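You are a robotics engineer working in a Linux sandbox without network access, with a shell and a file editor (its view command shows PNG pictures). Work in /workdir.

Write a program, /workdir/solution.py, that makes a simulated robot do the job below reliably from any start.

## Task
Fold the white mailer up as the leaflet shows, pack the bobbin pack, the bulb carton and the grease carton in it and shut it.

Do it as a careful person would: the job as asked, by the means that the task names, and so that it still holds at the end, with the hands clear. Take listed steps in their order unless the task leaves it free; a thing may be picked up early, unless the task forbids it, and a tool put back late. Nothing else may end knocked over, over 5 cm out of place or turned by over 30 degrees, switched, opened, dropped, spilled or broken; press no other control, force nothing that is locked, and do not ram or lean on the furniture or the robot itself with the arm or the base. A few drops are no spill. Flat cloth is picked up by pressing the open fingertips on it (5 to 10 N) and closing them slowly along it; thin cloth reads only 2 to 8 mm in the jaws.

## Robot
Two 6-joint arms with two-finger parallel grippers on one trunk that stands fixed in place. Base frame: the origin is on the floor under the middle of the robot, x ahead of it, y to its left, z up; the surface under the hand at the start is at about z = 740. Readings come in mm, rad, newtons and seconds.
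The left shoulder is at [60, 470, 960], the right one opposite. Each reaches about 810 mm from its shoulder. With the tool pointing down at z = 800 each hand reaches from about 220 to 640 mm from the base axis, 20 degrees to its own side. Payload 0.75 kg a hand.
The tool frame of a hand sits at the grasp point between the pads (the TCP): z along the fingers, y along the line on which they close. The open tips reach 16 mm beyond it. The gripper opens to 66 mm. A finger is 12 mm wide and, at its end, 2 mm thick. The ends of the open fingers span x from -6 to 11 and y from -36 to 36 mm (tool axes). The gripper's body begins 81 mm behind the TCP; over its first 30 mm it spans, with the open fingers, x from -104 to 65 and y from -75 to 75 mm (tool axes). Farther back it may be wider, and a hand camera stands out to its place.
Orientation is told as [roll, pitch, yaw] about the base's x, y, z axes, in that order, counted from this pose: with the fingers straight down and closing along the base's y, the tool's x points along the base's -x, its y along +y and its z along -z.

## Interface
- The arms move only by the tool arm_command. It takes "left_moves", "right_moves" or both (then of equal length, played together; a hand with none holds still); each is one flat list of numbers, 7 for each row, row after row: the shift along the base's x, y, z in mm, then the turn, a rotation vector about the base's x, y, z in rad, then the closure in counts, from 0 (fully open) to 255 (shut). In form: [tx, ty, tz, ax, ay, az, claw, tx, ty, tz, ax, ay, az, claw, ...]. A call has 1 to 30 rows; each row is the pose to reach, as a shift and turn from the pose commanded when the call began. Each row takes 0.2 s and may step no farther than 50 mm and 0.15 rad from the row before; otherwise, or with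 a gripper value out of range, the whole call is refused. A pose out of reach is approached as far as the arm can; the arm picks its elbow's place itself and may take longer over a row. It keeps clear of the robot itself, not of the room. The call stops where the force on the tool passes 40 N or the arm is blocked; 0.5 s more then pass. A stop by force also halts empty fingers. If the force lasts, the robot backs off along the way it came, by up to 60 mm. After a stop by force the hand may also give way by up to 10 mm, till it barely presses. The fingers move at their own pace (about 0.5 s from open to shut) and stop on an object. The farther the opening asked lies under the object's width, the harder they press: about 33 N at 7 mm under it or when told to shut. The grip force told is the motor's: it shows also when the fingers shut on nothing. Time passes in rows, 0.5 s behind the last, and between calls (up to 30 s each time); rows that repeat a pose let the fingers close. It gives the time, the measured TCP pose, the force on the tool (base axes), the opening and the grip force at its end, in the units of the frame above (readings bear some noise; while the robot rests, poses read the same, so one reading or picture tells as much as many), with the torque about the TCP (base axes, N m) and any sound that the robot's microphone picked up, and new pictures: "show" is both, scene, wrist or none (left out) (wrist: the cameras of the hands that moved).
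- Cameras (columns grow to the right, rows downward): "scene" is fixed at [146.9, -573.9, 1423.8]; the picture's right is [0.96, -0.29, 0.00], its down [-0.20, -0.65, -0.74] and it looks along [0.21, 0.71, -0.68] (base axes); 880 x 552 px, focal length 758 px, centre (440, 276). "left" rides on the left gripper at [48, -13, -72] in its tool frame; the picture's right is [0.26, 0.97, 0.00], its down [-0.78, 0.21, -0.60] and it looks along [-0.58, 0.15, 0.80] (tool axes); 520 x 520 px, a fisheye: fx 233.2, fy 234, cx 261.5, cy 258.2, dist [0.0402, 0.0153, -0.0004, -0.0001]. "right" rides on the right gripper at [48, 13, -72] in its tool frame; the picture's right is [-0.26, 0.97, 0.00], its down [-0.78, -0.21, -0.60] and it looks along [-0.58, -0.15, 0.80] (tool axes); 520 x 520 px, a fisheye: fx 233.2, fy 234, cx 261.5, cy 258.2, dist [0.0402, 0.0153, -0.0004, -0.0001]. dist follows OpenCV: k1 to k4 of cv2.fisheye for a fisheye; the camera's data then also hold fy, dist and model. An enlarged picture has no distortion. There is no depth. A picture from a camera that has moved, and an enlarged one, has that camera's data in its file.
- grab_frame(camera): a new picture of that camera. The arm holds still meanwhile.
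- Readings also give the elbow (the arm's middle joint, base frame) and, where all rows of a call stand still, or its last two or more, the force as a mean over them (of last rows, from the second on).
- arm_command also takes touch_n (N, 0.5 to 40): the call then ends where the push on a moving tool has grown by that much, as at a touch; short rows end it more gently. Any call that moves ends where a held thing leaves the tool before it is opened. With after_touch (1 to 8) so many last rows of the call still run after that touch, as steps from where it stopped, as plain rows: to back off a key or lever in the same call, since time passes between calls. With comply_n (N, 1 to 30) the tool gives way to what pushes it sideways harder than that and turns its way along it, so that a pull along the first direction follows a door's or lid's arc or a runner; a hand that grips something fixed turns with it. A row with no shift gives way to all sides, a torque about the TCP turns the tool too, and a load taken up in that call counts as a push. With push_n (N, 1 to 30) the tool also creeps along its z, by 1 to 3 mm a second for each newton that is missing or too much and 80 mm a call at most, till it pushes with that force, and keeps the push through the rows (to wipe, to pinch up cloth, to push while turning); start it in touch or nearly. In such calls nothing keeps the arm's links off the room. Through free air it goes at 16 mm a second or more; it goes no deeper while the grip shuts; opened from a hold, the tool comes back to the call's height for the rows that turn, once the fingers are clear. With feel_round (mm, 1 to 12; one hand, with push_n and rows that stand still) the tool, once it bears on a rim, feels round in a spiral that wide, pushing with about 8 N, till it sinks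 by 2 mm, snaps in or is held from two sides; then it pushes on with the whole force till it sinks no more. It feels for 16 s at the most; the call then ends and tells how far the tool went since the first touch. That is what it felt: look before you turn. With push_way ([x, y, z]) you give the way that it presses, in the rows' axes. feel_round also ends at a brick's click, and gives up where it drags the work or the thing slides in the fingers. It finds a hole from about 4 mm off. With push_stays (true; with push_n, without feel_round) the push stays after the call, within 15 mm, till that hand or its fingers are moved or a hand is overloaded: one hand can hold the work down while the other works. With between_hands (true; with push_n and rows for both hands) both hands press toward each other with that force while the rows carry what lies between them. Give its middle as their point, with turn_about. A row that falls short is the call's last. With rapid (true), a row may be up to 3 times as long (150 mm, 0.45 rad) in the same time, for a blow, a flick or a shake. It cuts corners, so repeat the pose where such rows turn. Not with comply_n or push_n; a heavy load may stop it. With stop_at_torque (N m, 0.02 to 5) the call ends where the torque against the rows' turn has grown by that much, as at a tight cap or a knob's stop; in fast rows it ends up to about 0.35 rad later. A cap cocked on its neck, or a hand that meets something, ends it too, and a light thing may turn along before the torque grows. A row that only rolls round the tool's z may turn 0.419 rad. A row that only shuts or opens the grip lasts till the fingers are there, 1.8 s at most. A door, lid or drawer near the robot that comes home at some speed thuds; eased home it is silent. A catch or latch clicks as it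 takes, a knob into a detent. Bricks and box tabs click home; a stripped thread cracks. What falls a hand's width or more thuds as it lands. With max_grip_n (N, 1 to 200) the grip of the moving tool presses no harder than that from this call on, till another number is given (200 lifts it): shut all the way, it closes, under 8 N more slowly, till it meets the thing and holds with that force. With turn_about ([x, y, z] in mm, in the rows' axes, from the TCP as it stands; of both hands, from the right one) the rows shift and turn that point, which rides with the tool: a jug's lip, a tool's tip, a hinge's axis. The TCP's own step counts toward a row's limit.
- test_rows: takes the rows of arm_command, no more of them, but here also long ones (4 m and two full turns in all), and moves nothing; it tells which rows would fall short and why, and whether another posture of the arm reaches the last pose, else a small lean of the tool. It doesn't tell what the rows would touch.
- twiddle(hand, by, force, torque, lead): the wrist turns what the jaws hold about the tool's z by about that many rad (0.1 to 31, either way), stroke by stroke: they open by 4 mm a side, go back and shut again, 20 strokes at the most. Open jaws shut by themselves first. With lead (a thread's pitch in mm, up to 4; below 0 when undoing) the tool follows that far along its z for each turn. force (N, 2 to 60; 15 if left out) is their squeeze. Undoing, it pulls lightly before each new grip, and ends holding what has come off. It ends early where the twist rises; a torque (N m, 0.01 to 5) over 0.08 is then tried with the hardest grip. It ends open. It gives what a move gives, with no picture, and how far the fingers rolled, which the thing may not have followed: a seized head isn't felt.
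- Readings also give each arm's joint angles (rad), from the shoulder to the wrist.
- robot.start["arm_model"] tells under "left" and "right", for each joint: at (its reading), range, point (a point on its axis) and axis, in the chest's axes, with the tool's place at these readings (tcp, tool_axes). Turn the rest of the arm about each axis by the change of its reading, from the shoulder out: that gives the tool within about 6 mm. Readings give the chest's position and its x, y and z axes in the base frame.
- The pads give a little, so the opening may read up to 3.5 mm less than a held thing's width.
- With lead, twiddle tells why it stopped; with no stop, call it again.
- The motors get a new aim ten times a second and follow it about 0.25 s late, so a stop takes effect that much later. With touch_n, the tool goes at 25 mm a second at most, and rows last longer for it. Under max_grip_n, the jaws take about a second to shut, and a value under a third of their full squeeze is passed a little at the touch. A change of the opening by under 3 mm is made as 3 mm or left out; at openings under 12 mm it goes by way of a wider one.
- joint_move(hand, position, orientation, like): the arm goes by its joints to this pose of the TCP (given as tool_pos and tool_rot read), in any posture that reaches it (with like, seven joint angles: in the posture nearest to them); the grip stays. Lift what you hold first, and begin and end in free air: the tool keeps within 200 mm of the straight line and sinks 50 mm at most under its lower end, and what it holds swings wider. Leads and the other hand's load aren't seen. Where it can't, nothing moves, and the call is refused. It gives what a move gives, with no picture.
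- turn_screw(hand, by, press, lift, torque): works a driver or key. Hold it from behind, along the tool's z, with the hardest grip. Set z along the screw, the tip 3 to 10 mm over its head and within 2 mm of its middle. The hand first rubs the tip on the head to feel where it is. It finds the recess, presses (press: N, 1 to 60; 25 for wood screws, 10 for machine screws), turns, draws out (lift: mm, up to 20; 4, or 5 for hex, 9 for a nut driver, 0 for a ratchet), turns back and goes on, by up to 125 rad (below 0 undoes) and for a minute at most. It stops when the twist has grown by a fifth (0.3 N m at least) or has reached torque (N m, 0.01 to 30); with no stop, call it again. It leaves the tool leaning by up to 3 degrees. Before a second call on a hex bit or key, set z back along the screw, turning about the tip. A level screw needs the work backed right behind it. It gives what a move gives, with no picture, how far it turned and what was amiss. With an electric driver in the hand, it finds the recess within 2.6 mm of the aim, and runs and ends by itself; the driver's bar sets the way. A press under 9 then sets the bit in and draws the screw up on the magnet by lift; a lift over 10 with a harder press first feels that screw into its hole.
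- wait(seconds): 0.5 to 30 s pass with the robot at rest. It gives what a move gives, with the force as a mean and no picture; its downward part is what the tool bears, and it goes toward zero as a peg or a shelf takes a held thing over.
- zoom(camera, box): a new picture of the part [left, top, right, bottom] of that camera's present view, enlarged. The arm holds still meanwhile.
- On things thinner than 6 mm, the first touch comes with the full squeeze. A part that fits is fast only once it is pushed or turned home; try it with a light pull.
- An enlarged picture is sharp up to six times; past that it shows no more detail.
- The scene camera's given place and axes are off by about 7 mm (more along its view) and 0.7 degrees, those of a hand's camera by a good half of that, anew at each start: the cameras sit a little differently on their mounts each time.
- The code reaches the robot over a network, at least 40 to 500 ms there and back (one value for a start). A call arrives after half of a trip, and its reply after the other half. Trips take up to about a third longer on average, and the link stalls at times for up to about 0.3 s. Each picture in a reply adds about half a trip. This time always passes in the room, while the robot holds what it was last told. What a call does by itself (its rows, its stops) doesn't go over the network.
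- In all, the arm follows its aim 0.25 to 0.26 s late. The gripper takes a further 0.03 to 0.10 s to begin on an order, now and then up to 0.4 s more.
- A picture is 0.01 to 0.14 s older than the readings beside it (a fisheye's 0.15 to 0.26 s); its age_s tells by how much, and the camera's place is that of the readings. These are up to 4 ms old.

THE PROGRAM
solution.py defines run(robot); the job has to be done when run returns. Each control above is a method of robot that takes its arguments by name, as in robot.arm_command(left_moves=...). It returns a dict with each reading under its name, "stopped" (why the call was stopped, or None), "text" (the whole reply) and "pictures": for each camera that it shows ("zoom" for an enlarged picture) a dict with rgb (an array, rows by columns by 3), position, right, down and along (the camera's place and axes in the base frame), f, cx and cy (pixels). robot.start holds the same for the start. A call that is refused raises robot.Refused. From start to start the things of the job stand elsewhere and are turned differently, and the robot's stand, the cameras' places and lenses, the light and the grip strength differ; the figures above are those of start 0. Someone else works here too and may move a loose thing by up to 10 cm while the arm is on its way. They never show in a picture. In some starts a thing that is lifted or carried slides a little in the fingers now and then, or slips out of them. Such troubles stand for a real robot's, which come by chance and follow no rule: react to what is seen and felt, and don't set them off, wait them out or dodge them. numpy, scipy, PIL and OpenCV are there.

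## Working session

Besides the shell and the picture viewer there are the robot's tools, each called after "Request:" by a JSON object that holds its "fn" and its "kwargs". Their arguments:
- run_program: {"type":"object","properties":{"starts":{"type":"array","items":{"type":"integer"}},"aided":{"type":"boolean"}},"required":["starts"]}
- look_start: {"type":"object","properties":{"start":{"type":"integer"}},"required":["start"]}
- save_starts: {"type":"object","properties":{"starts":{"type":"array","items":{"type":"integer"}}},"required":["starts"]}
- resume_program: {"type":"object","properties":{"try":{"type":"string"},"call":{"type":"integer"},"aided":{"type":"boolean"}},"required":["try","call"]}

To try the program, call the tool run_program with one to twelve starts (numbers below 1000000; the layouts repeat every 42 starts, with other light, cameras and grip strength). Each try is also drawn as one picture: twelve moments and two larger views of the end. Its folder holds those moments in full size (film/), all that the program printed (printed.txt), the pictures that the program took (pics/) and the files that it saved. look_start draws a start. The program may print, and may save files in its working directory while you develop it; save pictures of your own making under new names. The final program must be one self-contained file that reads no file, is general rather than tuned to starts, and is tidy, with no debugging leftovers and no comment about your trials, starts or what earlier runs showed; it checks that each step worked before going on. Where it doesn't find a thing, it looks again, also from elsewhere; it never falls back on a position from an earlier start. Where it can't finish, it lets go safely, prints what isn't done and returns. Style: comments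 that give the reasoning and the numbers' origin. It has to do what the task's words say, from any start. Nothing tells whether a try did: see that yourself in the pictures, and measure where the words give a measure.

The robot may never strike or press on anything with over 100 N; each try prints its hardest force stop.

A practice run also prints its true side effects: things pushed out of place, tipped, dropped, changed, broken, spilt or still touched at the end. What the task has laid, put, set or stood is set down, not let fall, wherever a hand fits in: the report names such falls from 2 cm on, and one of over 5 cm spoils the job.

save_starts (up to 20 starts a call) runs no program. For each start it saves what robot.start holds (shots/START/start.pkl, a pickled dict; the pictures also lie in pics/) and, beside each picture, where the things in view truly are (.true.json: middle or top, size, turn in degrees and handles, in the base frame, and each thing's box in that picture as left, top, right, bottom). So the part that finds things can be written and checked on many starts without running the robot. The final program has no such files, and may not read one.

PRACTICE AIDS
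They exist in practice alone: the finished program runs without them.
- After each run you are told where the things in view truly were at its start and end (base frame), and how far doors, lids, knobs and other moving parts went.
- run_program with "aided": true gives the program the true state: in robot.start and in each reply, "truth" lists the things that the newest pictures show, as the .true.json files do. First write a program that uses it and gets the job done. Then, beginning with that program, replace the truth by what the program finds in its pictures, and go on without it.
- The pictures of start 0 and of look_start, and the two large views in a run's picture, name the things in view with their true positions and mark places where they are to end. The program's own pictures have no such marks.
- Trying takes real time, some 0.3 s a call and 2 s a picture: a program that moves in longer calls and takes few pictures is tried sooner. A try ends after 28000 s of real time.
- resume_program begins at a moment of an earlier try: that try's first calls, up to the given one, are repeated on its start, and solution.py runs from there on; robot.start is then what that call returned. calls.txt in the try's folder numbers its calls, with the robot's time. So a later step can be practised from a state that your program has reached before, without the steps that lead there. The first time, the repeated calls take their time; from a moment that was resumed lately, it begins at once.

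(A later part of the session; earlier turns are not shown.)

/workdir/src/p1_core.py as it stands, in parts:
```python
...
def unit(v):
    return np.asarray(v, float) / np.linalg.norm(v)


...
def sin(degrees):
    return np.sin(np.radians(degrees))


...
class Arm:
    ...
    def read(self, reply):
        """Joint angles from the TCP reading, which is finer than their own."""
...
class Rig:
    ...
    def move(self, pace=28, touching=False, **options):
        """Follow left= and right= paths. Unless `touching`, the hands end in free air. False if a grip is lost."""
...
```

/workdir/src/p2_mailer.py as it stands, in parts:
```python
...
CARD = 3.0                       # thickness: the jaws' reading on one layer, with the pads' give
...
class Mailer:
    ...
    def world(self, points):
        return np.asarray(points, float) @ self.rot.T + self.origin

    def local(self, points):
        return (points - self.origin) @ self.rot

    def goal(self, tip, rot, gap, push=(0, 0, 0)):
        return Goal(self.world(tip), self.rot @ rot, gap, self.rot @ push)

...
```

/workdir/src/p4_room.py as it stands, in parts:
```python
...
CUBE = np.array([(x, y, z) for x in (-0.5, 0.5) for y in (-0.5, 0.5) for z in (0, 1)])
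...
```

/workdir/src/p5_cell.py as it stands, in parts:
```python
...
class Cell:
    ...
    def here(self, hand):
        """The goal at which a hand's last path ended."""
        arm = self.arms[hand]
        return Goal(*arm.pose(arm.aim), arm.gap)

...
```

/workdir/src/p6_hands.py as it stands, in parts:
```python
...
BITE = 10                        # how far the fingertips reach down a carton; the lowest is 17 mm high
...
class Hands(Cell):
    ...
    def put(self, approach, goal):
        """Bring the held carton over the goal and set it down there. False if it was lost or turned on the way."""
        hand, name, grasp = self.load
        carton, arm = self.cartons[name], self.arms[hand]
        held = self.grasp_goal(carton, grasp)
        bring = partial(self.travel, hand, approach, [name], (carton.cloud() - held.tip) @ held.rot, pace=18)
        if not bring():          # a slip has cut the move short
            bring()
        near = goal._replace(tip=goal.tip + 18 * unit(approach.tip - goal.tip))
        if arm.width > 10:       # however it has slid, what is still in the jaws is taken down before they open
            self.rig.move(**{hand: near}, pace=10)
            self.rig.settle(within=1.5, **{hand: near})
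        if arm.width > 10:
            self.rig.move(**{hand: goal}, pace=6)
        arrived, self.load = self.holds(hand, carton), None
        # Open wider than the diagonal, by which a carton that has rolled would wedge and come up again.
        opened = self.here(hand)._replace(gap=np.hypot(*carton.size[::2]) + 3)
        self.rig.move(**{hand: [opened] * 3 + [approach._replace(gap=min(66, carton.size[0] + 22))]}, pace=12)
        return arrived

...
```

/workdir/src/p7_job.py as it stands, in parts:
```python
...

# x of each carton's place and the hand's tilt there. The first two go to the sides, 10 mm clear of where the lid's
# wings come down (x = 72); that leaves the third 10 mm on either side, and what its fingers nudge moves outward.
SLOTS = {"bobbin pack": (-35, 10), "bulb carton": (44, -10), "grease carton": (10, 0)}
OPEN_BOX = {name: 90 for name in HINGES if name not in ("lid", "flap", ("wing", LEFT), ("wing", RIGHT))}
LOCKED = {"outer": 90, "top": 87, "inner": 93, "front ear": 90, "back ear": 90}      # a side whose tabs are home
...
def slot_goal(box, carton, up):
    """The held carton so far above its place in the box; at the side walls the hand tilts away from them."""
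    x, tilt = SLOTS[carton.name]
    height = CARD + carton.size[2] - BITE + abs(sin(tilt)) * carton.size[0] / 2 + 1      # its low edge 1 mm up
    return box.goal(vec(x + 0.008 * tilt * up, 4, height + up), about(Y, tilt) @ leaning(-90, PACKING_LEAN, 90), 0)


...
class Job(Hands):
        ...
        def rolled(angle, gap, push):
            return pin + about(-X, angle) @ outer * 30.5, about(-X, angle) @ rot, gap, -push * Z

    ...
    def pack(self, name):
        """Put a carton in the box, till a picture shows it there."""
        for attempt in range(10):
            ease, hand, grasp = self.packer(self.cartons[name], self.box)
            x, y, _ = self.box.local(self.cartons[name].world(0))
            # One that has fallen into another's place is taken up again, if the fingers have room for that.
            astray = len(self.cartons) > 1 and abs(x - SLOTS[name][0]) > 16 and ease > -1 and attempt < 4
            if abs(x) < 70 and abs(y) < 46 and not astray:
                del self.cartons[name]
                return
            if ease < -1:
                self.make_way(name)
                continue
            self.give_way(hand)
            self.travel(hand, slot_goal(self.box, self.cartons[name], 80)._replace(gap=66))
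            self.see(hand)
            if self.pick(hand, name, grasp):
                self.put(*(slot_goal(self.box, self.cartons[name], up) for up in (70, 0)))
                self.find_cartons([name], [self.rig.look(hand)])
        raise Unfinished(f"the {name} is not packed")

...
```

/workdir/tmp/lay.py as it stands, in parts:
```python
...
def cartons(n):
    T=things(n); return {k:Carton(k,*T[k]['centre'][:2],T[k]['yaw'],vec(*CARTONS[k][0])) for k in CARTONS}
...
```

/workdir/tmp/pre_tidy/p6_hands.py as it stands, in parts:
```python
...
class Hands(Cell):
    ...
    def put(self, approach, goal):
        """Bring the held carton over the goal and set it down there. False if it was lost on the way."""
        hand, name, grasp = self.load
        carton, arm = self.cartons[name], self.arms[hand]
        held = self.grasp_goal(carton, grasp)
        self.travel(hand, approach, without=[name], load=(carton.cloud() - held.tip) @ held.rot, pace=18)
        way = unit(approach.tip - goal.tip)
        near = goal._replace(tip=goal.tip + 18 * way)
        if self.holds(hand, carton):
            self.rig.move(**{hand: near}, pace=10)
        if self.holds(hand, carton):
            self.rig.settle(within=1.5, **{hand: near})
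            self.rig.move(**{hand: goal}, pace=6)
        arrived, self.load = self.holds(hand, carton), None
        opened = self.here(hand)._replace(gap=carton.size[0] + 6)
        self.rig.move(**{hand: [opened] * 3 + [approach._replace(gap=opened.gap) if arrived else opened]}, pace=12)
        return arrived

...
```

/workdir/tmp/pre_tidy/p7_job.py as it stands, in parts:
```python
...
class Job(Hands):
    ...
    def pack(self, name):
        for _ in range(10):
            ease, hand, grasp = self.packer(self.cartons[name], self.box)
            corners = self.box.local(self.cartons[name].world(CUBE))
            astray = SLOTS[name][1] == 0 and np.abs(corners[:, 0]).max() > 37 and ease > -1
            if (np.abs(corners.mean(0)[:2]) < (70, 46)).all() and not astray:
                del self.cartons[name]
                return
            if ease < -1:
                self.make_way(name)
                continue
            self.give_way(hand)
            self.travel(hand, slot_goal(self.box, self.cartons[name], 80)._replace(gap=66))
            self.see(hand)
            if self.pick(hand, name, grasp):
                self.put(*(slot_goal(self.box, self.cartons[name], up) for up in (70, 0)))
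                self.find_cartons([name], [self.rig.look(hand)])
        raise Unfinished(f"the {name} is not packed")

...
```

View /workdir/tmp/m.png

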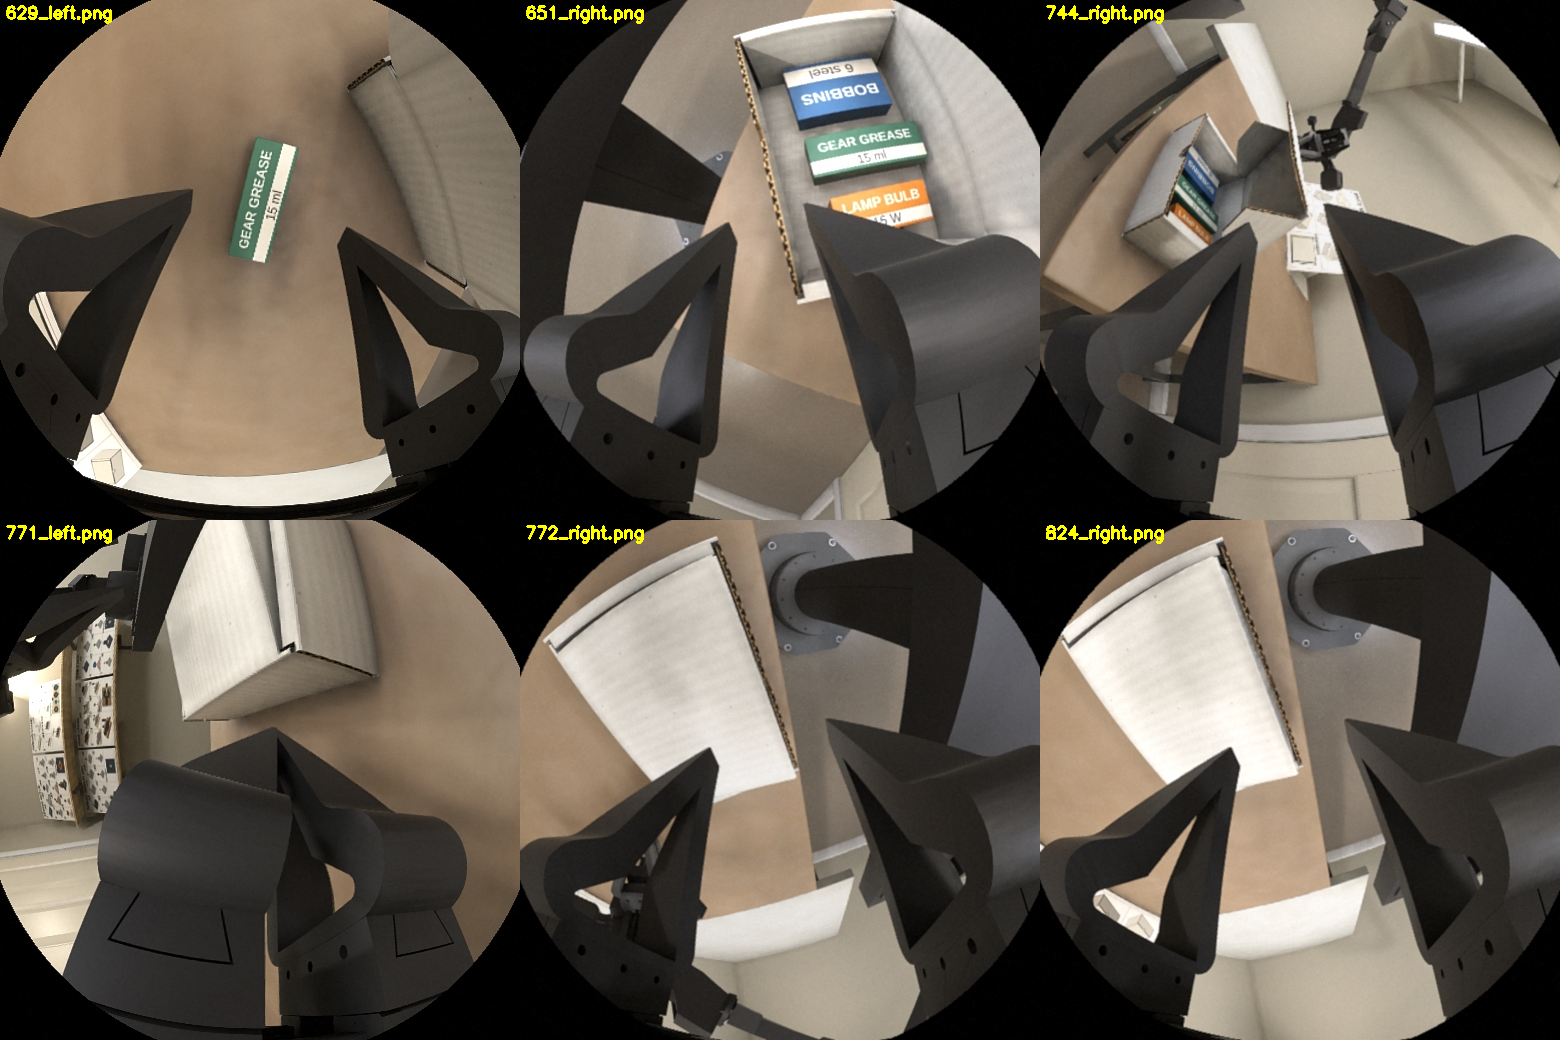

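```bash
cd /workdir; for r in runs/101_*; do echo $r; grep -n -i "pack\|carton" $r/log.txt | tail -14 | cut -c1-260; done | head -100; cat tmp/t61.py; cat dev/d2.py | head -80
```

```text
runs/101_start21
429:475 pack r[ 1.7  2.9 90.9] g66 F[  7. -14.   0.] [2. 2. 1.] t0 front89 back90 feL90 beL90 oL90 tL88 iL91 feR90 beR90 oR90 tR87 iR92
430:475 SEE pack err [ 1.9  0.3 -0.6] 
443:490 FIND bobbin pack [371.   62.3 124.8] err [0.  1.3] local [ 2.6  4.7 11. ]
444:490 == 11 packing the bulb carton
445:491 pack r[ 34.5   4.4 101.8] g64 F[  8. -14.   0.] [-2. -0.  1.] t0 front89 back90 feL90 beL90 oL90 tL88 iL91 feR90 beR90 oR90 tR87 iR92
446:491 SEE pack err [ 1.2 -0.6 -0.5] 
465:512 FIND bulb carton [391.7  26.1 124.1] err [-0.3  0.1] local [43.1  3.1 16. ]
466:512 == 12 packing the grease carton
467:513 pack r[-34.9   5.7  97.3] g66 F[  8. -13.  -0.] [-2.  4.  1.] t0 front89 back90 feL90 beL90 oL90 tL88 iL91 feR90 beR90 oR90 tR87 iR92
468:513 SEE pack err [ 1.   0.8 -0.6] 
487:534 FIND grease carton [353.7 105.2 124.1] err [4.7 5.2] local [-38.    8.3  13. ]
499:545 JUMP bobbin pack [ 13. -53.  -4.] to [386.0, 5.0, 752.0]
500:545 JUMP bulb carton [ -8. -57.  -4.] to [384.0, -35.0, 756.0]
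501:545 JUMP grease carton [ 38. -46.  -4.] to [386.0, 54.0, 753.0]
runs/101_start23
459:507 FIND bobbin pack [369.9  57.5 123.2] err [-2.1 -0.5] local [ 3.6  5.6 11. ]
460:507 == 11 packing the bulb carton
461:508 pack r[ 37.4   3.1 102.2] g64 F[  7. -13.   1.] [-1. -1. -1.] t0 front89 back90 feL90 beL90 oL90 tL88 iL91 feR90 beR90 oR90 tR88 iR92
462:508 SEE pack err [0.7 0.  0.7] 
469:517 JUMP bulb carton [ 4.  7. 17.] to [470.0, -215.0, 770.0]
477:524 FIND bulb carton [390.5  23.6 125.8] err [-4.5 -0.4] local [44.5  6.3 16. ]
478:524 == 12 packing the grease carton
479:525 pack r[-36.    4.1  96.7] g66 F[ 5. -8.  2.] [-2.  2. -1.] t0 front89 back90 feL90 beL90 oL90 tL88 iL91 feR90 beR90 oR90 tR88 iR92
480:525 SEE pack err [1.4 1.4 0.8] 
490:537 JUMP grease carton [ 3.  5. 16.] to [321.0, -192.0, 766.0]
497:543 FIND grease carton [342.   99.  123.4] err [-3. -0.] local [-42.7   5.3  13. ]
509:554 JUMP bobbin pack [ 16. -48.  -3.] to [388.0, 9.0, 752.0]
510:554 JUMP bulb carton [ -5. -54.  -3.] to [388.0, -32.0, 756.0]
511:554 JUMP grease carton [ 40. -39.  -3.] to [383.0, 60.0, 753.0]
runs/101_start24
418:463 pack r[ 2.5  4.1 91.9] g64 F[  8. -15.   0.] [ 1.  0. -0.] t0 front89 back89 feL90 beL90 oL90 tL86 iL93 feR90 beR90 oR90 tR87 iR92
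419:463 SEE pack err [ 0.7 -0.3  0.1] 
434:480 FIND bobbin pack [368.5  58.4 125. ] err [-3.5  2.4] local [ 6.4  6.  11. ]
435:480 == 11 packing the bulb carton
436:481 pack r[ 36.8   3.6 102.1] g66 F[  8. -14.   0.] [-1.  0. -0.] t0 front89 back89 feL90 beL90 oL90 tL86 iL93 feR90 beR90 oR90 tR87 iR92
437:481 SEE pack err [ 0.8 -0.1  0.1] 
447:493 FIND bulb carton [392.4  25.8 127.1] err [-1.6  2.8] local [46.2  5.7 16. ]
448:493 == 12 packing the grease carton
449:494 pack r[-37.    2.7  96.1] g66 F[  8. -13.   1.] [-3.  3. -0.] t0 front89 back89 feL90 beL90 oL90 tL86 iL93 feR90 beR90 oR90 tR87 iR92
450:494 SEE pack err [ 2.8 -2.1  0.5] 
466:512 FIND grease carton [344.9  96.  124.4] err [-4.1  4. ] local [-35.3   6.5  13. ]
478:523 JUMP bobbin pack [ 13. -46.  -1.] to [387.0, 1.0, 751.0]
479:523 JUMP bulb carton [ -6. -52.  -1.] to [388.0, -37.0, 756.0]
480:523 JUMP grease carton [ 36. -37.   0.] to [383.0, 50.0, 753.0]
runs/101_start25
421:464 SEE pack err [-0.3 -0.8  0.9] 
433:478 FIND bobbin pack [371.8  58.6 124.5] err [-3.2  1.6] local [ 5.9  7.7 11. ]
434:478 == 11 packing the bulb carton
435:479 pack r[ 33.7   2.2 101.8] g66 F[  9. -15.  -0.] [1. 3. 0.] t0 front89 back90 feL90 beL90 oL90 tL88 iL91 feR90 beR90 oR90 tR87 iR92
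436:479 SEE pack err [ 0.3 -1.6 -0.1] 
447:492 FIND bulb carton [391.8  25.9 121.9] err [-4.2  2.9] local [46.   3.7 16. ]
448:492 == 12 packing the grease carton
449:493 pack r[-35.9   5.   97.2] g66 F[ 4. -7.  1.] [-2.  4.  0.] t0 front89 back90 feL90 beL90 oL90 tL88 iL91 feR90 beR90 oR90 tR87 iR92
450:493 SEE pack err [-1.  -1.7  0.1] 
455:500 JUMP grease carton [ 1.  3. 15.] to [430.0, -158.0, 765.0]
461:505 FIND grease carton [341.1 103.8 125.6] err [-4.9  2.8] local [-43.2   8.5  13. ]
471:514 JUMP bobbin pack [ 15. -46.  -1.] to [388.0, 12.0, 751.0]
472:514 JUMP bulb carton [ -6. -53.  -1.] to [390.0, -32.0, 756.0]
473:514 JUMP grease carton [ 39. -38.   0.] to [383.0, 62.0, 753.0]
runs/101_start27
372:415 JUMP bobbin pack [ 3.  3. 16.] to [313.0, -138.0, 766.0]
381:423 FIND bobbin pack [368.   57.6 123.9] err [ 7.  -2.4] local [-3.3 -2.  11. ]
382:423 == 11 packing the bulb carton
383:424 pack r[35.1  2.  99.3] g66 F[ 2. -3.  3.] [-0.  1. -0.] t0 front89 back89 feL90 beL90 oL90 tL88 iL91 feR90 beR90 oR90 tR83 iR96
384:424 SEE pack err [ 1.1 -1.2 -0.1] 
398:440 FIND bulb carton [390.3  23.3 117.9] err [ 7.3 -4.7] local [34.9 -1.6 16. ]
399:440 == 12 packing the grease carton
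400:441 pack r[-34.2   4.   96.2] g66 F[  7. -12.   1.] [-3.  4.  0.] t0 front89 back89 feL90 beL90 oL90 tL88 iL91 feR90 beR90 oR90 tR83 iR96
401:441 SEE pack err [ 0.6 -1.2  0.1] 
410:452 JUMP grease carton [-2. -2. 14.] to [514.0, -126.0, 764.0]
419:460 FIND grease carton [340.6 100.  121.9] err [ 6.6 -2. ] local [-50.   -1.3  13. ]
428:468 JUMP bobbin pack [ 13. -42.  -1.] to [372.0, 15.0, 751.0]
429:468 JUMP bulb carton [ -7. -47.  -1.] to [374.0, -26.0, 756.0]
430:468 JUMP grease carton [ 36. -33.   0.] to [367.0, 64.0, 753.0]
runs/101_start28
468:516 pack r[ 37.2   4.7 102.5] g66 F[  8. -15.   0.] [-0. -1. -0.] t0 front89 back90 feL90 beL90 oL90 tL87 iL92 feR90 beR90 oR90 tR85 iR94
469:516 SEE pack err [ 1.6  0.5 -0.1] 
474:523 JUMP bulb carton [ 3.  1. 18.] to [460.0, -93.0, 771.0]
480:528 FIND bulb carton [399.7  23.  123.8] err [-0.3  4. ] local [49.3  1.9 16. ]
481:528 == 12 packing the grease carton
485:532 pack l[-165.1   74.2  235.9] g65 F[-9. -2. -3.] [-2.  1.  0.] t0 front89 back90 feL90 beL90 oL90 tL87 iL92 feR90 beR90 oR90 tR85 iR94
486:533 pack l[-30.5  -5.6 122.7] g65 F[ 2. -1.  3.] [-2.  1.  0.] t0 front89 back90 feL90 beL90 oL90 tL87 iL92 feR90 beR90 oR90 tR85 iR94
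487:534 pack l[-34.    5.1  96.5] g65 F[ 2. -1.  3.] [-2.  1.  0.] t0 front89 back90 feL90 beL90 oL90 tL87 iL92 feR90 beR90 oR90 tR85 iR94
488:534 SEE pack err [ 0.2  0.9 -0.3] 
496:544 JUMP grease carton [-1. -1. 17.] to [658.0, 292.0, 767.0]
505:552 FIND grease carton [347.3  97.6 126.4] err [-1.7  4.6] local [-38.6   2.6  13. ]
515:561 JUMP bobbin pack [  9. -43.  -1.] to [382.0, 3.0, 751.0]
516:561 JUMP bulb carton [-11. -51.  -1.] to [386.0, -36.0, 756.0]
517:561 JUMP grease carton [ 35. -36.   0.] to [381.0, 54.0, 753.0]
from lib2 import *
# clearance of fingers to the box and the neighbours at the new slots
J=fake(PACKING_SITES[0],OPEN_BOX)
ends={'bobbin pack':-36.5,'bulb carton':47.5}
for name in SLOTS:
    c=Carton(name,0,0,0,vec(*CARTONS[name][0]))
    for up,gap in ((0,c.size[0]),(0,np.hypot(*c.size[::2])+3),(18,np.hypot(*c.size[::2])+7),(70,min(66,c.size[0]+22)),(80,66)):
        g=slot_goal(J.box,c,up)._replace(gap=gap); P=J.box.local(np.vstack([np.linspace(a,b,9) for p in hand_pieces(*g[:3])[:8] for a,b in zip(p,p[::-1])]))
        low=P[P[:,2]<56]; print(name,up,round(gap),'x range under rim',(low[:,0].min().round(1),low[:,0].max().round(1)) if len(low) else '', why(J,'right',g,2))


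import pickle, os, time, sys
np.set_printoptions(precision=1, suppress=True, linewidth=160)
TN={'front':'front wall','back':'back wall','lid':'lid','flap':'tuck flap'}
for _s,_w in((-1,'left'),(1,'right')):
    for _k,_n in (('front ear','front ear'),('back ear','back ear'),('outer','outer wall'),('top','wall top'),('inner','inner wall'),('wing','lid wing')): TN[_k,_s]=_w+' '+_n
def sh(k): return k if isinstance(k,str) else ''.join(w[0] for w in k[0].split())+'LR'[k[1]>0]
class Counted:
    def __init__(s,robot,n): s.r,s.n,s.truth,s.log=robot,n,{},[]; s.note(robot.start)
    def note(s,r):
        for t in r.get('truth') or []:
            o=s.truth.get(t['name']); s.truth[t['name']]=t
            if o and (t['name'] in CARTONS or t['name'] in('white mailer','mailer leaflet')) and hasattr(s,'job'):
                d=vec(*t['centre'])-o['centre']; fr=sys._getframe(1); names=[]
                while fr: names.append(fr.f_code.co_name); fr=fr.f_back
                if np.linalg.norm(d)>14 and not({'drag','carry'}&set(names) and 'mailer' in t['name']) and not({'put','haul'}&set(names) and t['name'] in CARTONS): s.log.append(f"{s.n} JUMP {t['name']} {d} to {t['centre']}")
    def __getattr__(s,k):
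        if k=='job': raise AttributeError(k)
        f=getattr(s.r,k)
        if k in('start','Refused'): return f
        def g(**kw):
            s.n+=1; r=f(**kw); s.note(r)
            if r.get('stopped') or r.get('heard') or 'out of reach' in r['text']: s.log.append(f"{s.n} ! {(r.get('stopped') or '')[:90]} {r.get('heard') or ''} {'reach' if 'out of reach' in r['text'] else ''}")
            if k=='arm_command':
                fr=sys._getframe(1)
                while fr.f_back and fr.f_code.co_name in('move','go','settle','fly','travel','sweep','bear','<listcomp>'): fr=fr.f_back
                J=s.job; hs=[h for h in HANDS if h+'_moves' in kw]; [a.read(r) for a in J.arms.values()]; m=s.truth.get('white mailer')
                s.log.append(f"{s.n} {fr.f_code.co_name} "+' '.join(f"{h[0]}{J.at(h) if J.box else ''} g{J.arms[h].width:.0f} F{np.round(J.arms[h].force@(J.box.rot if J.box else np.eye(3)))}" for h in hs)+(f" {np.round(J.tsite()-J.box.site)} t{m['tilt']} "+J.tf()+J.tc() if m and J.box else ''))
            return r
        return g
class Dev(Job):
    TRUTH=True; gauge_=None
    def tfolds(s): return {k:s.robot.truth['white mailer '+n]['now'] for k,n in TN.items() if 'white mailer '+n in s.robot.truth}
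    def tf(s): return ' '.join(f'{sh(k)}{v:.0f}' for k,v in s.tfolds().items() if abs(v)>1.5)
    def tc(s):
        m=s.robot.truth['white mailer']; M=Mailer(*m['centre'][:2],m['yaw']); o=''; last=s.__dict__.setdefault('lastc',{})
        for n,t in s.robot.truth.items():
            if any(n.endswith(c) for c in CARTONS):
                p=M.local(vec(*t['centre']))
                if abs(p[0])<80 and abs(p[1])<60 and p[2]<40 and len(s.locked)==2 and np.abs(p-last.get(n,0)).max()>2.5: last[n]=p; o+=f" {n.split()[-2][:3].upper()}:{p[0]:.0f}:{p[1]:.0f}:{p[2]:.0f}"
        return o
    def tsite(s):
        t=s.robot.truth['white mailer']; site=vec(*t['centre'][:2],t['yaw'])
        if s.gauge_ is not None:
            a,b=Mailer(*s.gauge_[0]),Mailer(*s.gauge_[1]); site=vec(*b.world(a.local(vec(*site[:2],TABLE)))[:2],site[2]+b.site[2]-a.site[2])
        site[2]+=360*np.round((s.box.site[2]-site[2])/360); return site
    def portray(s,*a):
        super().portray(*a)
        if 'white mailer' in s.robot.truth: s.gauge_=None; s.gauge_=(s.tsite(),s.box.site); print('  cal',s.box.site,s.box.site-s.gauge_[0],[len(m) for _,m in s.sittings])
    def find_cartons(s,names,views=()):
        super().find_cartons(names,views)
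        for n in names:
            t=[v for k,v in s.robot.truth.items() if n in k]; c=s.cartons[n]
            if t: s.robot.log.append(f"{s.robot.n} FIND {n} {vec(c.x,c.y,c.yaw)} err {vec(c.x,c.y)-t[0]['centre'][:2]} local {s.box.local(vec(*t[0]['centre']))}")
    def review(s,loose): return s.watched(super().review,(loose,),{},'review')
    def see(s,*hands,**k): return s.watched(super().see,hands,k,sys._getframe(1).f_code.co_name)
    def watched(s,f,a,k,tag):
        guess=s.box; n0=s.robot.n; look=s.rig.look; V=[]
        def rec(h):
            v=look(h); V.append((h,v.picture,{n:(a.q.copy(),a.width) for n,a in s.arms.items()})); return v
        s.rig.look=rec
        try: return f(*a,**k)
        finally:
            del s.rig.look
            if 'white mailer' in s.robot.truth:
                T=s.tfolds(); ts=s.tsite()
                s.dump.append(dict(tag=tag,n=n0,V=V,cal={h:(a.offsets,a.mount,a.white) for h,a in s.arms.items()},guess=(guess.site,guess.folds),k=k,true=(ts,T)))
                s.robot.log.append(f"{n0} SEE {tag} err {s.box.site-ts} "+' '.join(f'{sh(n)}{s.box.folds[n]:.0f}/{v:.0f}' for n,v in T.items() if abs(s.box.folds[n]-v)>4))
                if s.TRUTH: s.box=Mailer(*ts,{**guess.folds,**T})
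def stages(robot,first=0,last=99,resume=None,truth=False,extra=None):
    J=Dev.__new__(Dev)
    if resume:
        d=pickle.load(open(resume,'rb')); robot=Counted(robot,d.pop('n')); robot.truth={**d.pop('truth'),**robot.truth}; J.rig=Rig.__new__(Rig); J.rig.robot=J.robot=robot; J.rig.reply=robot.start; J.rig.clicks=0; J.arms=J.rig.arms={}; J.locked=[]; J.sure={}; J.vouched=None; J.laid_out=True; J.pinch=J.load=None
        for n,v in d.pop('arms').items(): J.arms[n]=Arm.__new__(Arm); J.arms[n].white={'left':vec(230,236,230),'right':vec(240,234,221)}[n]; J.arms[n].__dict__.update(v)
        b=d.pop('box'); J.box=Mailer(*b[0],b[1]); J.table=Table.__new__(Table); J.table.__dict__.update(d.pop('table')); J.cartons={n:Carton(*c) for n,c in d.pop('cartons').items()}; st=d.pop('start'); J.sittings=[(J.box,[])]; J.__dict__.update(d)
    else: robot=Counted(robot,0); J.__init__(robot); st=robot.start
    robot.job=J; J.dump=[]; J.TRUTH=truth; st={k:v for k,v in st.items()}; out=[]
    global print
    import builtins
```

```bash
cd /workdir; for r in runs/101_* runs/100_* runs/09[0-9]_*; do [ -f $r/log.txt ] && { o=$(grep -o "^[0-9]* [a-z_]* \|BOB:[-0-9:]*\|BUL:[-0-9:]*\|GRE:[-0-9:]*" $r/log.txt | grep -B1 ":" | grep -v "^--" | tr '\n' ' '); [ -n "$o" ] && echo "$r $o"; }; done | cut -c1-420 | head -50
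```

```text
runs/101_start21 486 put  BOB:5:4:29 488 put  BOB:3:5:14 489 put  BOB:2:7:11 507 put  BUL:42:7:36 508 put  BUL:45:5:33 509 put  BUL:41:5:34 510 put  BUL:44:3:18 528 put  GRE:-43:5:34 530 put  GRE:-39:5:33 531 put  GRE:-42:8:34 532 put  GRE:-41:10:19 533 put  BOB:5:7:11 GRE:-43:10:13 543 grab  BOB:5:7:15 GRE:-44:10:16 545 carry  BOB:5:8:12 GRE:-44:11:13 611 prefold  BUL:45:0:16 613 prefold  BOB:5:5:11 GRE:-44:8:13 638
runs/101_start23 503 put  BOB:2:3:30 505 put  BOB:3:4:15 506 put  BOB:3:4:11 522 put  BUL:43:3:23 523 put  BUL:46:4:16 540 put  GRE:-40:3:37 541 put  GRE:-42:5:21 542 put  GRE:-48:4:13 553 carry  BOB:4:6:15 BUL:45:4:19 GRE:-47:5:16 554 carry  BOB:4:6:12 BUL:45:3:16 GRE:-47:4:13 636 tuck  GRE:-50:4:13 645 shut  GRE:-53:5:13 
runs/101_start24 477 put  BOB:3:3:32 478 put  BOB:3:4:13 490 put  BUL:40:3:38 491 put  BUL:43:5:20 492 put  BOB:-4:4:11 BUL:46:4:16 505 put  GRE:-35:2:33 506 put  GRE:-38:6:36 507 put  GRE:-37:3:33 509 put  GRE:-39:3:36 510 put  BOB:4:4:11 GRE:-38:5:20 511 put  BUL:43:3:16 GRE:-44:3:13 591 prefold  BOB:4:2:11 597 prefold  BUL:43:-1:16 611 tuck  GRE:-43:-0:13 616 tuck  GRE:-46:2:13 617 tuck  BUL:46:2:16 630 shut  GRE:
runs/101_start25 475 put  BOB:3:4:25 476 put  BOB:3:4:11 489 put  BUL:41:2:38 490 put  BUL:44:2:19 491 put  BOB:-2:5:11 BUL:46:2:16 502 put  GRE:-39:5:36 503 put  GRE:-45:6:20 504 put  BOB:4:7:11 GRE:-47:6:13 512 grab  BUL:48:6:17 574 prefold  BUL:47:4:18 597 tuck  BUL:50:6:16 609 shut  BUL:53:6:16 
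runs/101_start27 418 put  BOB:5:2:32 421 put  BOB:3:2:16 422 put  BOB:3:2:11 438 put  BUL:43:3:21 439 put  BOB:-1:3:11 BUL:45:2:16 454 put  GRE:-37:-0:31 456 put  GRE:-36:2:37 457 put  GRE:-40:2:36 458 put  GRE:-42:3:21 459 put  BOB:2:3:11 GRE:-47:3:13 544 tuck  BUL:44:-0:16 557 tuck  BUL:48:1:16 564 shut  GRE:-50:3:13 
runs/101_start28 495 put  BOB:1:4:30 496 put  BOB:0:4:11 526 put  BUL:43:7:20 527 put  BUL:47:6:16 548 put  GRE:-43:6:34 550 put  GRE:-41:6:20 551 put  BOB:4:3:11 BUL:44:6:16 GRE:-47:5:13 644 tuck  BUL:44:3:16 645 tuck  GRE:-47:2:13 649 tuck  BUL:47:6:16 GRE:-50:5:13 653 tuck  BOB:5:0:11 656 shut  BUL:50:6:16 
runs/094_start10 463 put  BOB:1:4:28 465 put  BOB:-1:3:27 466 put  BOB:-1:4:31 468 put  BOB:-1:3:11 520 put  BUL:42:4:37 521 put  BUL:44:5:18 535 put  GRE:-41:4:31 536 put  GRE:-45:4:33 537 put  GRE:-42:4:32 538 put  BOB:-11:4:23 GRE:-50:6:23 539 put  BOB:9:6:11 BUL:49:5:16 GRE:-45:3:13 549 grab  BOB:9:7:16 BUL:51:5:21 GRE:-44:3:18 551 carry  BOB:9:7:12 BUL:51:5:16 GRE:-45:2:13 560 take_flap  BUL:51:5:19 GRE:-45:3:16
runs/094_start3 540 put  BOB:-1:-0:26 541 put  BOB:-4:6:33 542 put  BOB:0:4:33 543 put  BOB:-1:2:27 544 put  BOB:-2:5:32 545 put  BOB:0:2:11 597 put  BUL:42:4:36 598 put  BUL:43:3:21 599 put  BUL:48:3:16 613 put  GRE:-32:0:33 614 put  GRE:-34:5:35 615 put  GRE:-34:2:33 616 put  GRE:-37:6:25 617 put  GRE:-42:5:13 627 grab  BOB:-0:5:12 690 prefold  BOB:0:2:12 693 prefold  GRE:-42:3:13 713 tuck  GRE:-45:4:13 716 tuck  B
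runs/094_start31 528 put  BOB:-1:3:30 529 put  BOB:-1:4:13 544 put  BUL:42:7:36 548 put  BUL:42:5:20 549 put  BUL:46:6:16 565 put  GRE:-41:7:37 566 put  GRE:-42:3:32 567 put  GRE:-40:5:38 568 put  GRE:-44:5:36 569 put  GRE:-40:5:35 570 put  GRE:-44:6:21 571 put  BUL:49:8:16 GRE:-48:5:13 583 carry  BOB:2:5:12 647 prefold  BOB:1:2:11 674 tuck  GRE:-51:5:13 676 tuck  BUL:52:7:16 
runs/094_start36 432 put  BOB:-3:4:31 433 put  BOB:-2:3:11 449 put  BUL:39:8:39 450 put  BUL:42:7:37 451 put  BUL:44:6:18 452 put  BUL:47:6:16 473 put  GRE:-36:4:35 474 put  GRE:-39:6:37 478 put  GRE:-39:5:28 479 put  BUL:44:5:16 GRE:-44:4:13 507 fold_wing  BOB:-3:5:11 551 prefold  BOB:-3:2:12 574 tuck  GRE:-47:3:13 580 tuck  BUL:47:5:16 
runs/094_start38 480 put  BOB:-1:3:35 481 put  BOB:-0:5:16 482 put  BOB:-2:6:11 513 put  BUL:41:1:37 514 put  BUL:43:2:19 515 put  BUL:48:2:16 553 put  GRE:-38:6:38 554 put  GRE:-39:5:28 555 put  BUL:45:2:16 GRE:-47:5:13 568 carry  BOB:-4:7:14 571 let_go  BOB:-5:7:11 623 take_flap  BUL:45:4:16 625 prefold  BUL:45:1:16 642 tuck  GRE:-47:3:13 651 tuck  BOB:-4:4:11 654 tuck  GRE:-50:4:13 657 tuck  BUL:48:3:16 
runs/095_start12 465 put  BOB:3:8:31 466 put  BOB:2:5:30 467 put  BOB:1:7:12 479 put  BUL:41:5:36 480 put  BUL:42:5:39 481 put  BUL:45:6:22 482 put  BUL:47:6:16 494 put  GRE:-40:4:31 495 put  GRE:-43:7:36 497 put  GRE:-40:7:33 498 put  GRE:-44:9:20 499 put  GRE:-45:9:13 506 grab  BUL:50:1:16 507 carry  BOB:1:7:17 BUL:49:2:22 GRE:-45:10:19 508 carry  BOB:1:7:12 BUL:49:1:16 GRE:-45:9:13 568 carry  GRE:-45:10:16 569 car
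runs/095_start19 457 put  BOB:5:2:30 458 put  BOB:1:3:32 459 put  BOB:1:1:14 460 put  BOB:1:0:11 476 put  BUL:44:5:37 481 put  BUL:44:5:23 482 put  BUL:45:5:16 496 put  GRE:-40:2:39 497 put  GRE:-42:3:22 498 put  GRE:-46:3:13 508 grab  BOB:3:2:15 BUL:45:7:19 GRE:-46:2:17 510 carry  GRE:-46:2:14 511 let_go  BOB:2:3:12 512 let_go  BUL:45:8:16 589 prefold  BOB:3:-0:13 607 tuck  BUL:45:5:16 613 tuck  GRE:-49:1:13 615 tuc
runs/095_start29 490 put  BOB:2:6:32 491 put  BOB:3:3:31 493 put  BOB:1:5:15 494 put  BOB:1:5:11 512 put  BUL:43:6:37 515 put  BUL:43:6:20 516 put  BUL:46:6:16 529 put  GRE:-40:5:34 531 put  GRE:-45:6:19 532 put  BOB:5:5:11 GRE:-46:7:13 607 prefold  BUL:46:4:16 611 prefold  BOB:4:3:11 630 tuck  BUL:50:5:16 631 tuck  GRE:-49:7:13 
runs/095_start40 474 put  BOB:3:6:31 476 put  BOB:3:4:14 477 put  BOB:3:4:11 490 put  BUL:45:1:30 491 put  BUL:43:-1:29 492 put  BUL:42:4:35 493 put  BUL:44:-1:30 494 put  BUL:44:3:34 495 put  BUL:44:3:18 508 put  GRE:-39:2:34 509 put  GRE:-43:4:35 510 put  GRE:-40:4:34 511 put  GRE:-41:5:19 512 put  GRE:-44:5:13 523 carry  BOB:4:4:14 526 let_go  BOB:3:5:11 582 prefold  BOB:3:2:11 583 prefold  GRE:-44:2:13 590 leave_
runs/095_start41 461 put  BOB:3:3:33 462 put  BOB:2:1:11 482 put  BUL:46:7:39 483 put  BUL:46:5:36 484 put  BUL:40:6:38 486 put  BUL:43:6:39 487 put  BUL:45:8:20 488 put  BUL:47:8:16 513 put  GRE:-42:3:32 514 put  GRE:-42:5:35 515 put  GRE:-41:2:28 516 put  GRE:-42:5:38 517 put  GRE:-43:6:35 518 put  GRE:-42:3:15 519 put  BOB:10:3:11 616 tuck  GRE:-45:3:13 617 tuck  BUL:50:9:16 
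runs/095_start8 488 put  BOB:2:3:33 489 put  BOB:4:4:13 501 put  BUL:41:2:37 503 put  BUL:44:4:21 504 put  BUL:46:5:16 518 put  GRE:-40:5:26 519 put  GRE:-43:9:33 520 put  GRE:-44:7:29 521 put  GRE:-43:10:16 522 put  GRE:-44:9:13 595 prefold  BOB:4:2:12 BUL:45:3:17 596 prefold  GRE:-45:6:13 623 tuck  BUL:49:3:16 625 tuck  GRE:-48:7:13 
runs/096_start37 499 put  BOB:4:3:27 500 put  BOB:1:7:33 501 put  BOB:1:2:26 502 put  BOB:-1:2:30 503 put  BOB:2:5:30 504 put  BOB:1:4:13 518 put  BUL:42:4:38 520 put  BUL:44:3:18 539 put  GRE:-42:8:36 540 put  GRE:-43:6:18 541 put  BOB:5:5:11 BUL:49:4:16 GRE:-45:6:13 682 get_clear  BUL:52:5:16 
runs/097_start13 535 put  BOB:4:4:29 536 put  BOB:1:2:28 537 put  BOB:-2:4:32 538 put  BOB:3:2:31 539 put  BOB:-0:5:33 540 put  BOB:5:3:12 553 put  BUL:39:4:39 554 put  BUL:42:-0:29 555 put  BUL:41:3:37 556 put  BUL:42:-0:34 557 put  BUL:44:1:18 558 put  BOB:-2:5:11 BUL:48:2:16 574 put  GRE:-34:4:34 575 put  GRE:-36:7:33 577 put  BOB:5:5:11 GRE:-37:3:17 578 put  BUL:45:1:16 GRE:-42:3:13 588 grab  BOB:7:4:16 BUL:46:1:
runs/097_start14 498 put  BOB:6:3:28 499 put  BOB:3:5:32 500 put  BOB:4:2:27 501 put  BOB:2:7:35 502 put  BOB:5:3:26 503 put  BOB:3:5:14 504 put  BOB:3:5:11 521 put  BUL:42:4:39 522 put  BUL:41:7:23 523 put  BUL:43:7:16 537 put  GRE:-41:4:33 539 put  GRE:-40:7:35 540 put  GRE:-41:1:15 541 put  BOB:12:7:11 BUL:49:9:16 550 carry  GRE:-44:4:13 609 prefold  BOB:12:5:14 BUL:50:8:19 GRE:-43:1:16 611 prefold  BOB:13:5:11 BU
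runs/097_start20 508 put  BOB:2:8:35 509 put  BOB:1:8:17 510 put  BOB:0:7:11 
runs/097_start37 492 put  BOB:2:-0:26 493 put  BOB:1:4:31 494 put  BOB:3:1:26 495 put  BOB:0:4:32 497 put  BOB:3:0:12 509 put  BUL:44:2:34 510 put  BUL:42:7:37 511 put  BUL:41:5:32 512 put  BUL:42:6:38 513 put  BUL:42:5:18 514 put  BOB:-2:1:11 BUL:46:3:16 533 put  GRE:-32:2:32 535 put  BOB:6:5:11 GRE:-39:3:18 536 put  BOB:9:5:11 GRE:-42:1:13 546 grab  BOB:8:5:15 BUL:45:4:20 GRE:-42:3:16 550 let_go  BOB:8:4:11 BUL:46:
runs/097_start6 499 put  BOB:5:5:32 500 put  BOB:2:5:12 514 put  BUL:43:1:34 515 put  BUL:43:3:38 516 put  BUL:45:2:18 517 put  BUL:48:1:16 530 put  GRE:-41:6:35 531 put  GRE:-41:7:18 532 put  GRE:-46:7:13 538 grab  BOB:5:5:11 604 prefold  BOB:4:3:12 605 prefold  GRE:-46:5:14 608 prefold  BUL:49:-2:16 630 tuck  BUL:52:0:16 
runs/099_start11 469 put  BOB:2:3:31 470 put  BOB:1:5:18 471 put  BOB:1:5:11 488 put  BUL:41:5:39 489 put  BUL:43:5:19 490 put  BUL:46:6:16 515 put  GRE:-42:6:37 516 put  GRE:-44:7:19 517 put  GRE:-47:7:13 592 prefold  GRE:-48:4:14 617 tuck  GRE:-49:7:13 618 tuck  BUL:50:5:16 
runs/099_start15 477 put  BOB:3:3:32 478 put  BOB:2:2:14 479 put  BOB:2:2:11 494 put  BUL:43:5:36 496 put  BUL:43:9:23 497 put  BUL:46:8:16 537 put  GRE:-39:7:34 538 put  GRE:-43:5:34 540 put  GRE:-41:7:38 541 put  GRE:-40:5:35 542 put  GRE:-43:8:21 543 put  GRE:-47:8:13 550 grab  BUL:48:6:16 551 carry  BOB:5:2:12 646 tuck  BUL:51:7:16 647 tuck  BOB:8:0:11 652 tuck  GRE:-50:7:13 653 tuck  BOB:6:3:11 655 tuck  BOB:11:
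runs/099_start17 478 put  BOB:3:6:24 479 put  BOB:3:4:12 509 put  BUL:44:6:36 510 put  BUL:46:8:18 526 put  GRE:-38:4:33 527 put  GRE:-40:7:36 528 put  GRE:-38:6:33 529 put  GRE:-37:7:37 531 put  GRE:-40:7:19 532 put  GRE:-46:6:13 542 grab  BOB:6:5:12 602 prefold  BUL:45:5:16 607 leave_flap  BOB:5:2:12 618 tuck  GRE:-46:3:13 627 tuck  GRE:-49:4:13 632 tuck  BUL:49:6:16 
runs/099_start18 477 put  BOB:2:3:27 479 put  BOB:2:3:31 481 put  BOB:1:4:12 497 put  BUL:42:3:32 499 put  BUL:43:5:18 500 put  BUL:47:5:16 520 put  GRE:-38:5:35 521 put  GRE:-39:3:21 522 put  BOB:6:6:11 BUL:44:4:16 GRE:-47:3:13 588 prefold  BOB:5:3:11 589 prefold  GRE:-47:-0:14 592 prefold  BUL:44:1:16 618 tuck  GRE:-50:-1:13 622 shut  BUL:47:3:16 
runs/099_start5 436 put  BOB:3:5:33 440 put  BOB:3:4:11 459 put  BUL:40:2:32 460 put  BUL:43:1:35 461 put  BUL:41:4:37 462 put  BUL:42:3:20 463 put  BOB:-2:4:11 BUL:45:4:16 478 put  GRE:-42:4:33 480 put  GRE:-41:5:37 482 put  GRE:-40:4:32 483 put  BOB:-5:3:17 GRE:-44:3:24 484 put  BOB:1:4:11 GRE:-47:4:13 549 prefold  BOB:-1:1:13 BUL:43:1:17 GRE:-48:0:14 579 tuck  BUL:46:0:16 GRE:-51:0:13 
```

```bash
cd /workdir; cat > tmp/e1.py <<'EOF'
import re
def sub(path, a, b):
    s=open(path).read(); assert s.count(a)==1,(path,a,s.count(a)); open(path,'w').write(s.replace(a,b))
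p6,p7='src/p6_hands.py','src/p7_job.py'
sub(p7,'''# x of each carton's place and the hand's tilt there. The first two go to the sides, 10 mm clear of where the lid's
# wings come down (x = 72); that leaves the third 10 mm on either side, and what its fingers nudge moves outward.
SLOTS = {"bobbin pack": (-35, 10), "bulb carton": (44, -10), "grease carton": (10, 0)}
''','''# x of each carton's place, the hand's tilt there, and the height of the carton's low edge as the fingers open.
# The cartons add up to 102 mm and must stay some 10 mm clear of the lid's wings, which come down at x = 72. So the
# widest and lowest goes into the middle first, and the fingers let the others go from about the height of its top.
SLOTS = {"bobbin pack": (3, 0, 1), "bulb carton": (42, -10, 4), "grease carton": (-41, 11, 4)}
''')
sub(p7,'''    x, tilt = SLOTS[carton.name]
    height = CARD + carton.size[2] - BITE + abs(sin(tilt)) * carton.size[0] / 2 + 1      # its low edge 1 mm up
''','''    x, tilt, clearance = SLOTS[carton.name]
    height = CARD + clearance + carton.size[2] - BITE + abs(sin(tilt)) * carton.size[0] / 2
''')
sub(p7,'''            x, y, _ = self.box.local(self.cartons[name].world(0))
            # One that has fallen into another's place is taken up again, if the fingers have room for that.
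            astray = len(self.cartons) > 1 and abs(x - SLOTS[name][0]) > 16 and ease > -1 and attempt < 4
            if abs(x) < 70 and abs(y) < 46 and not astray:
''','''            corners = self.box.local(self.cartons[name].world(CUBE))
            # If the middle one has slipped into the others' room, it is taken up again while the fingers get round it.
            astray = SLOTS[name][1] == 0 and np.abs(corners[:, 0]).max() > 37 and ease > -1 and attempt < 4
            if (np.abs(corners.mean(0)[:2]) < (70, 46)).all() and not astray:
''')
sub(p6,'''        # Open wider than the diagonal, by which a carton that has rolled would wedge and come up again.
        opened = self.here(hand)._replace(gap=np.hypot(*carton.size[::2]) + 3)
        self.rig.move(**{hand: [opened] * 3 + [approach._replace(gap=min(66, carton.size[0] + 22))]}, pace=12)
''','''        # Beside other cartons the fingers open just a little. Above them they open past the carton's diagonal,
        # by which it would wedge and come up again if it had rolled.
        opened = self.here(hand)._replace(gap=carton.size[0] + 6)
        above = opened._replace(tip=opened.tip + 10 * way)
        wide = above._replace(gap=np.hypot(*carton.size[::2]) + 5)
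        self.rig.move(**{hand: [opened] * 3 + [above] * 2 + [wide] * 2 + [approach._replace(gap=wide.gap + 8)]}, pace=12)
''')
sub(p6,'''        near = goal._replace(tip=goal.tip + 18 * unit(approach.tip - goal.tip))
''','''        way = unit(approach.tip - goal.tip)
        near = goal._replace(tip=goal.tip + 18 * way)
''')
EOF
python3 tmp/e1.py; grep -n "    def move" -A75 src/p1_core.py | head -150; awk 'length>120{print FILENAME": "FNR}' src/*.py
```

```text
337:    def move(self, pace=28, touching=False, **options):
338-        """Follow left= and right= paths. Unless `touching`, the hands end in free air. False if a grip is lost."""
339-        paths = {name: options.pop(name) for name in HANDS if name in options}
340-        paths = {name: path if isinstance(path, list) else [path] for name, path in paths.items()}
341-        plans = self.plan(paths, pace, touching)
342-        for first in range(0, len(next(iter(plans.values()))), 30):      # a call takes 30 rows
343-            before = {name: dict(vars(self.arms[name])) for name in plans}
344-            rows = {name + "_moves": self.arms[name].rows(steps[first:first + 30]) for name, steps in plans.items()}
345-            try:
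346-                self.note(self.robot.arm_command(**rows, **options))
347-            except self.robot.Refused as refusal:
348-                for name in plans:
349-                    vars(self.arms[name]).update(before[name])
350-                raise Unfinished(f"a move was refused ({refusal})") from refusal
351-            stopped = self.reply["stopped"] or "out of reach" * ("out of reach" in self.reply["text"])
352-            if stopped or not touching:
353-                for name in plans:
354-                    self.arms[name].take_stock(before[name]["q"])
355-            if "held thing left" in stopped:
356-                return False
357-            if stopped:
358-                raise Unfinished(f"a move was cut short ({stopped[:70]})")
359-        return True
360-
361-    def settle(self, within=0.8, tries=4, **goals):
362-        """Nudge the hands onto their goals."""
363-        for _ in range(tries):
364-            off = {name: goal for name, goal in goals.items()
365-                   if np.linalg.norm(self.arms[name].pose()[0] - goal[0]) > within}
366-            if not off:
367-                break
368-            self.move(**off)
369-
370-    def look(self, name):
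371-        """A picture by one hand's camera, with both arms blanked out."""
372-        picture = self.robot.grab_frame(camera=name)["pictures"][name]
373-        return View(picture, self.arms[name], self.arms.values())
src/p6_hands.py: 328
```

```bash
cd /workdir; sed -n 255,336p src/p1_core.py
```

```text
    def cut(self, old_q, old, q, new, pace):
        """How many rows a leg needs, and whether it can go straight without stretching or cramping the arm."""
        try:
            angles = [step[0] for step in self.leg(old_q, old, q, new, 8, True)]
            straight = min(map(self.latitude, angles)) > min(10, self.latitude(old_q) - 5, self.latitude(q) - 5)
        except Unfinished:
            straight = False
        if not straight:
            angles = np.linspace(old_q, q, 9)[1:]
        angles = np.array([old_q, *angles])
        stride = np.linalg.norm(np.diff([self.pose(between)[0] for between in angles], axis=0), axis=1).max()
        swing = np.abs(np.diff(angles, axis=0)).sum(1).max()
        return max(1, 8 * stride / pace, 8 * swing / ROW_TURN, np.linalg.norm(new.push - old.push) / 5), straight

    def span(self, q):
        """The wrist's distance from the shoulder."""
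        points, _, tcp, rot = self.chain(q)
        return np.linalg.norm(tcp + rot @ WRIST - points[1])

    def latitude(self, q):
        """How far the wrist is from being too far from the shoulder, or too near its axis."""
        points, _, tcp, rot = self.chain(q)
        return min(REACH + 10 - self.span(q), np.linalg.norm((tcp + rot @ WRIST - points[0])[:2]) - CRAMP)

    def rows(self, steps):
        """Rows of one call that lead the joints through (angles, gap, push) steps."""
        _, _, tcp0, rot0 = self.chain(self.order)
        rows = []
        for q, gap, push in steps:
            # A joint's command takes up the slack on the side to which the joint moves or pushes.
            ahead = self.sag(q, push)
            strain, slack = ahead - self.sag(q), SLACK + LOADED_SLACK * np.abs(ahead)
            self.lag = np.clip(self.lag + 8 * (q - self.aim), -slack, slack)
            self.lag = np.where(np.abs(strain) > slack, slack * np.sign(strain), self.lag)
            self.aim, self.gap, self.push = q, gap, push
            self.order = q + ahead + self.lag
            _, _, tcp, rot = self.chain(self.order)
            claw = np.clip(255 * (1 - gap / 66), 0, 255)
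            rows += [*(tcp - tcp0), *rotvec(rot @ rot0.T), round(claw)]
        return [float(v) for v in rows]

    def take_stock(self, before):
        """After a free move: the command is whatever explains the readings."""
        sag = self.sag(self.q)
        slack = SLACK + LOADED_SLACK * np.abs(sag)
        driven = (np.abs(self.q - before) > 3e-3) & (np.abs(self.lag) >= 0.9 * slack)
        self.lag = np.where(driven, self.lag, np.clip(self.order - sag - self.q, -slack, slack))
        self.aim, self.push = self.q.copy(), np.zeros(3)
        self.order = self.q + sag + self.lag


class Rig:
    """Both arms, moved along paths of (fingertip place, tool axes, gap)."""

    def __init__(self, robot):
        self.robot = robot
        self.arms = {name: Arm(name, robot.start) for name in HANDS}
        self.reply, self.clicks = robot.start, 0

    def note(self, reply):
        self.reply = reply
        self.clicks += str(reply.get("heard")).count("click")
        for arm in self.arms.values():
            arm.read(reply)

    def plan(self, paths, pace, touching):
        """Cut the paths into rows of at most `pace` mm; the hands keep in step."""
        plans = {name: [] for name in paths}
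        last = {name: (arm.aim, Goal(*arm.pose(arm.aim), arm.gap, arm.push)) for name, arm in self.arms.items()}
        for k in range(max(map(len, paths.values()))):
            goals = {name: path[min(k, len(path) - 1)] for name, path in paths.items()}
            ends = {name: (self.arms[name].angles(goal.tip, goal.rot), goal) for name, goal in goals.items()}
            if touching and any(np.abs(ends[name][0] - last[name][0]).max() > 1.8 for name in paths):
                raise Unfinished("the wrist would have to unwind in the middle of the work")
            cuts = {name: self.arms[name].cut(*last[name], *ends[name], pace) for name in paths}
            count = int(np.ceil(max(rows for rows, _ in cuts.values()) - 0.01))
            for name, steps in plans.items():
                steps += self.arms[name].leg(*last[name], *ends[name], count, cuts[name][1])
            last = ends
        return plans
```

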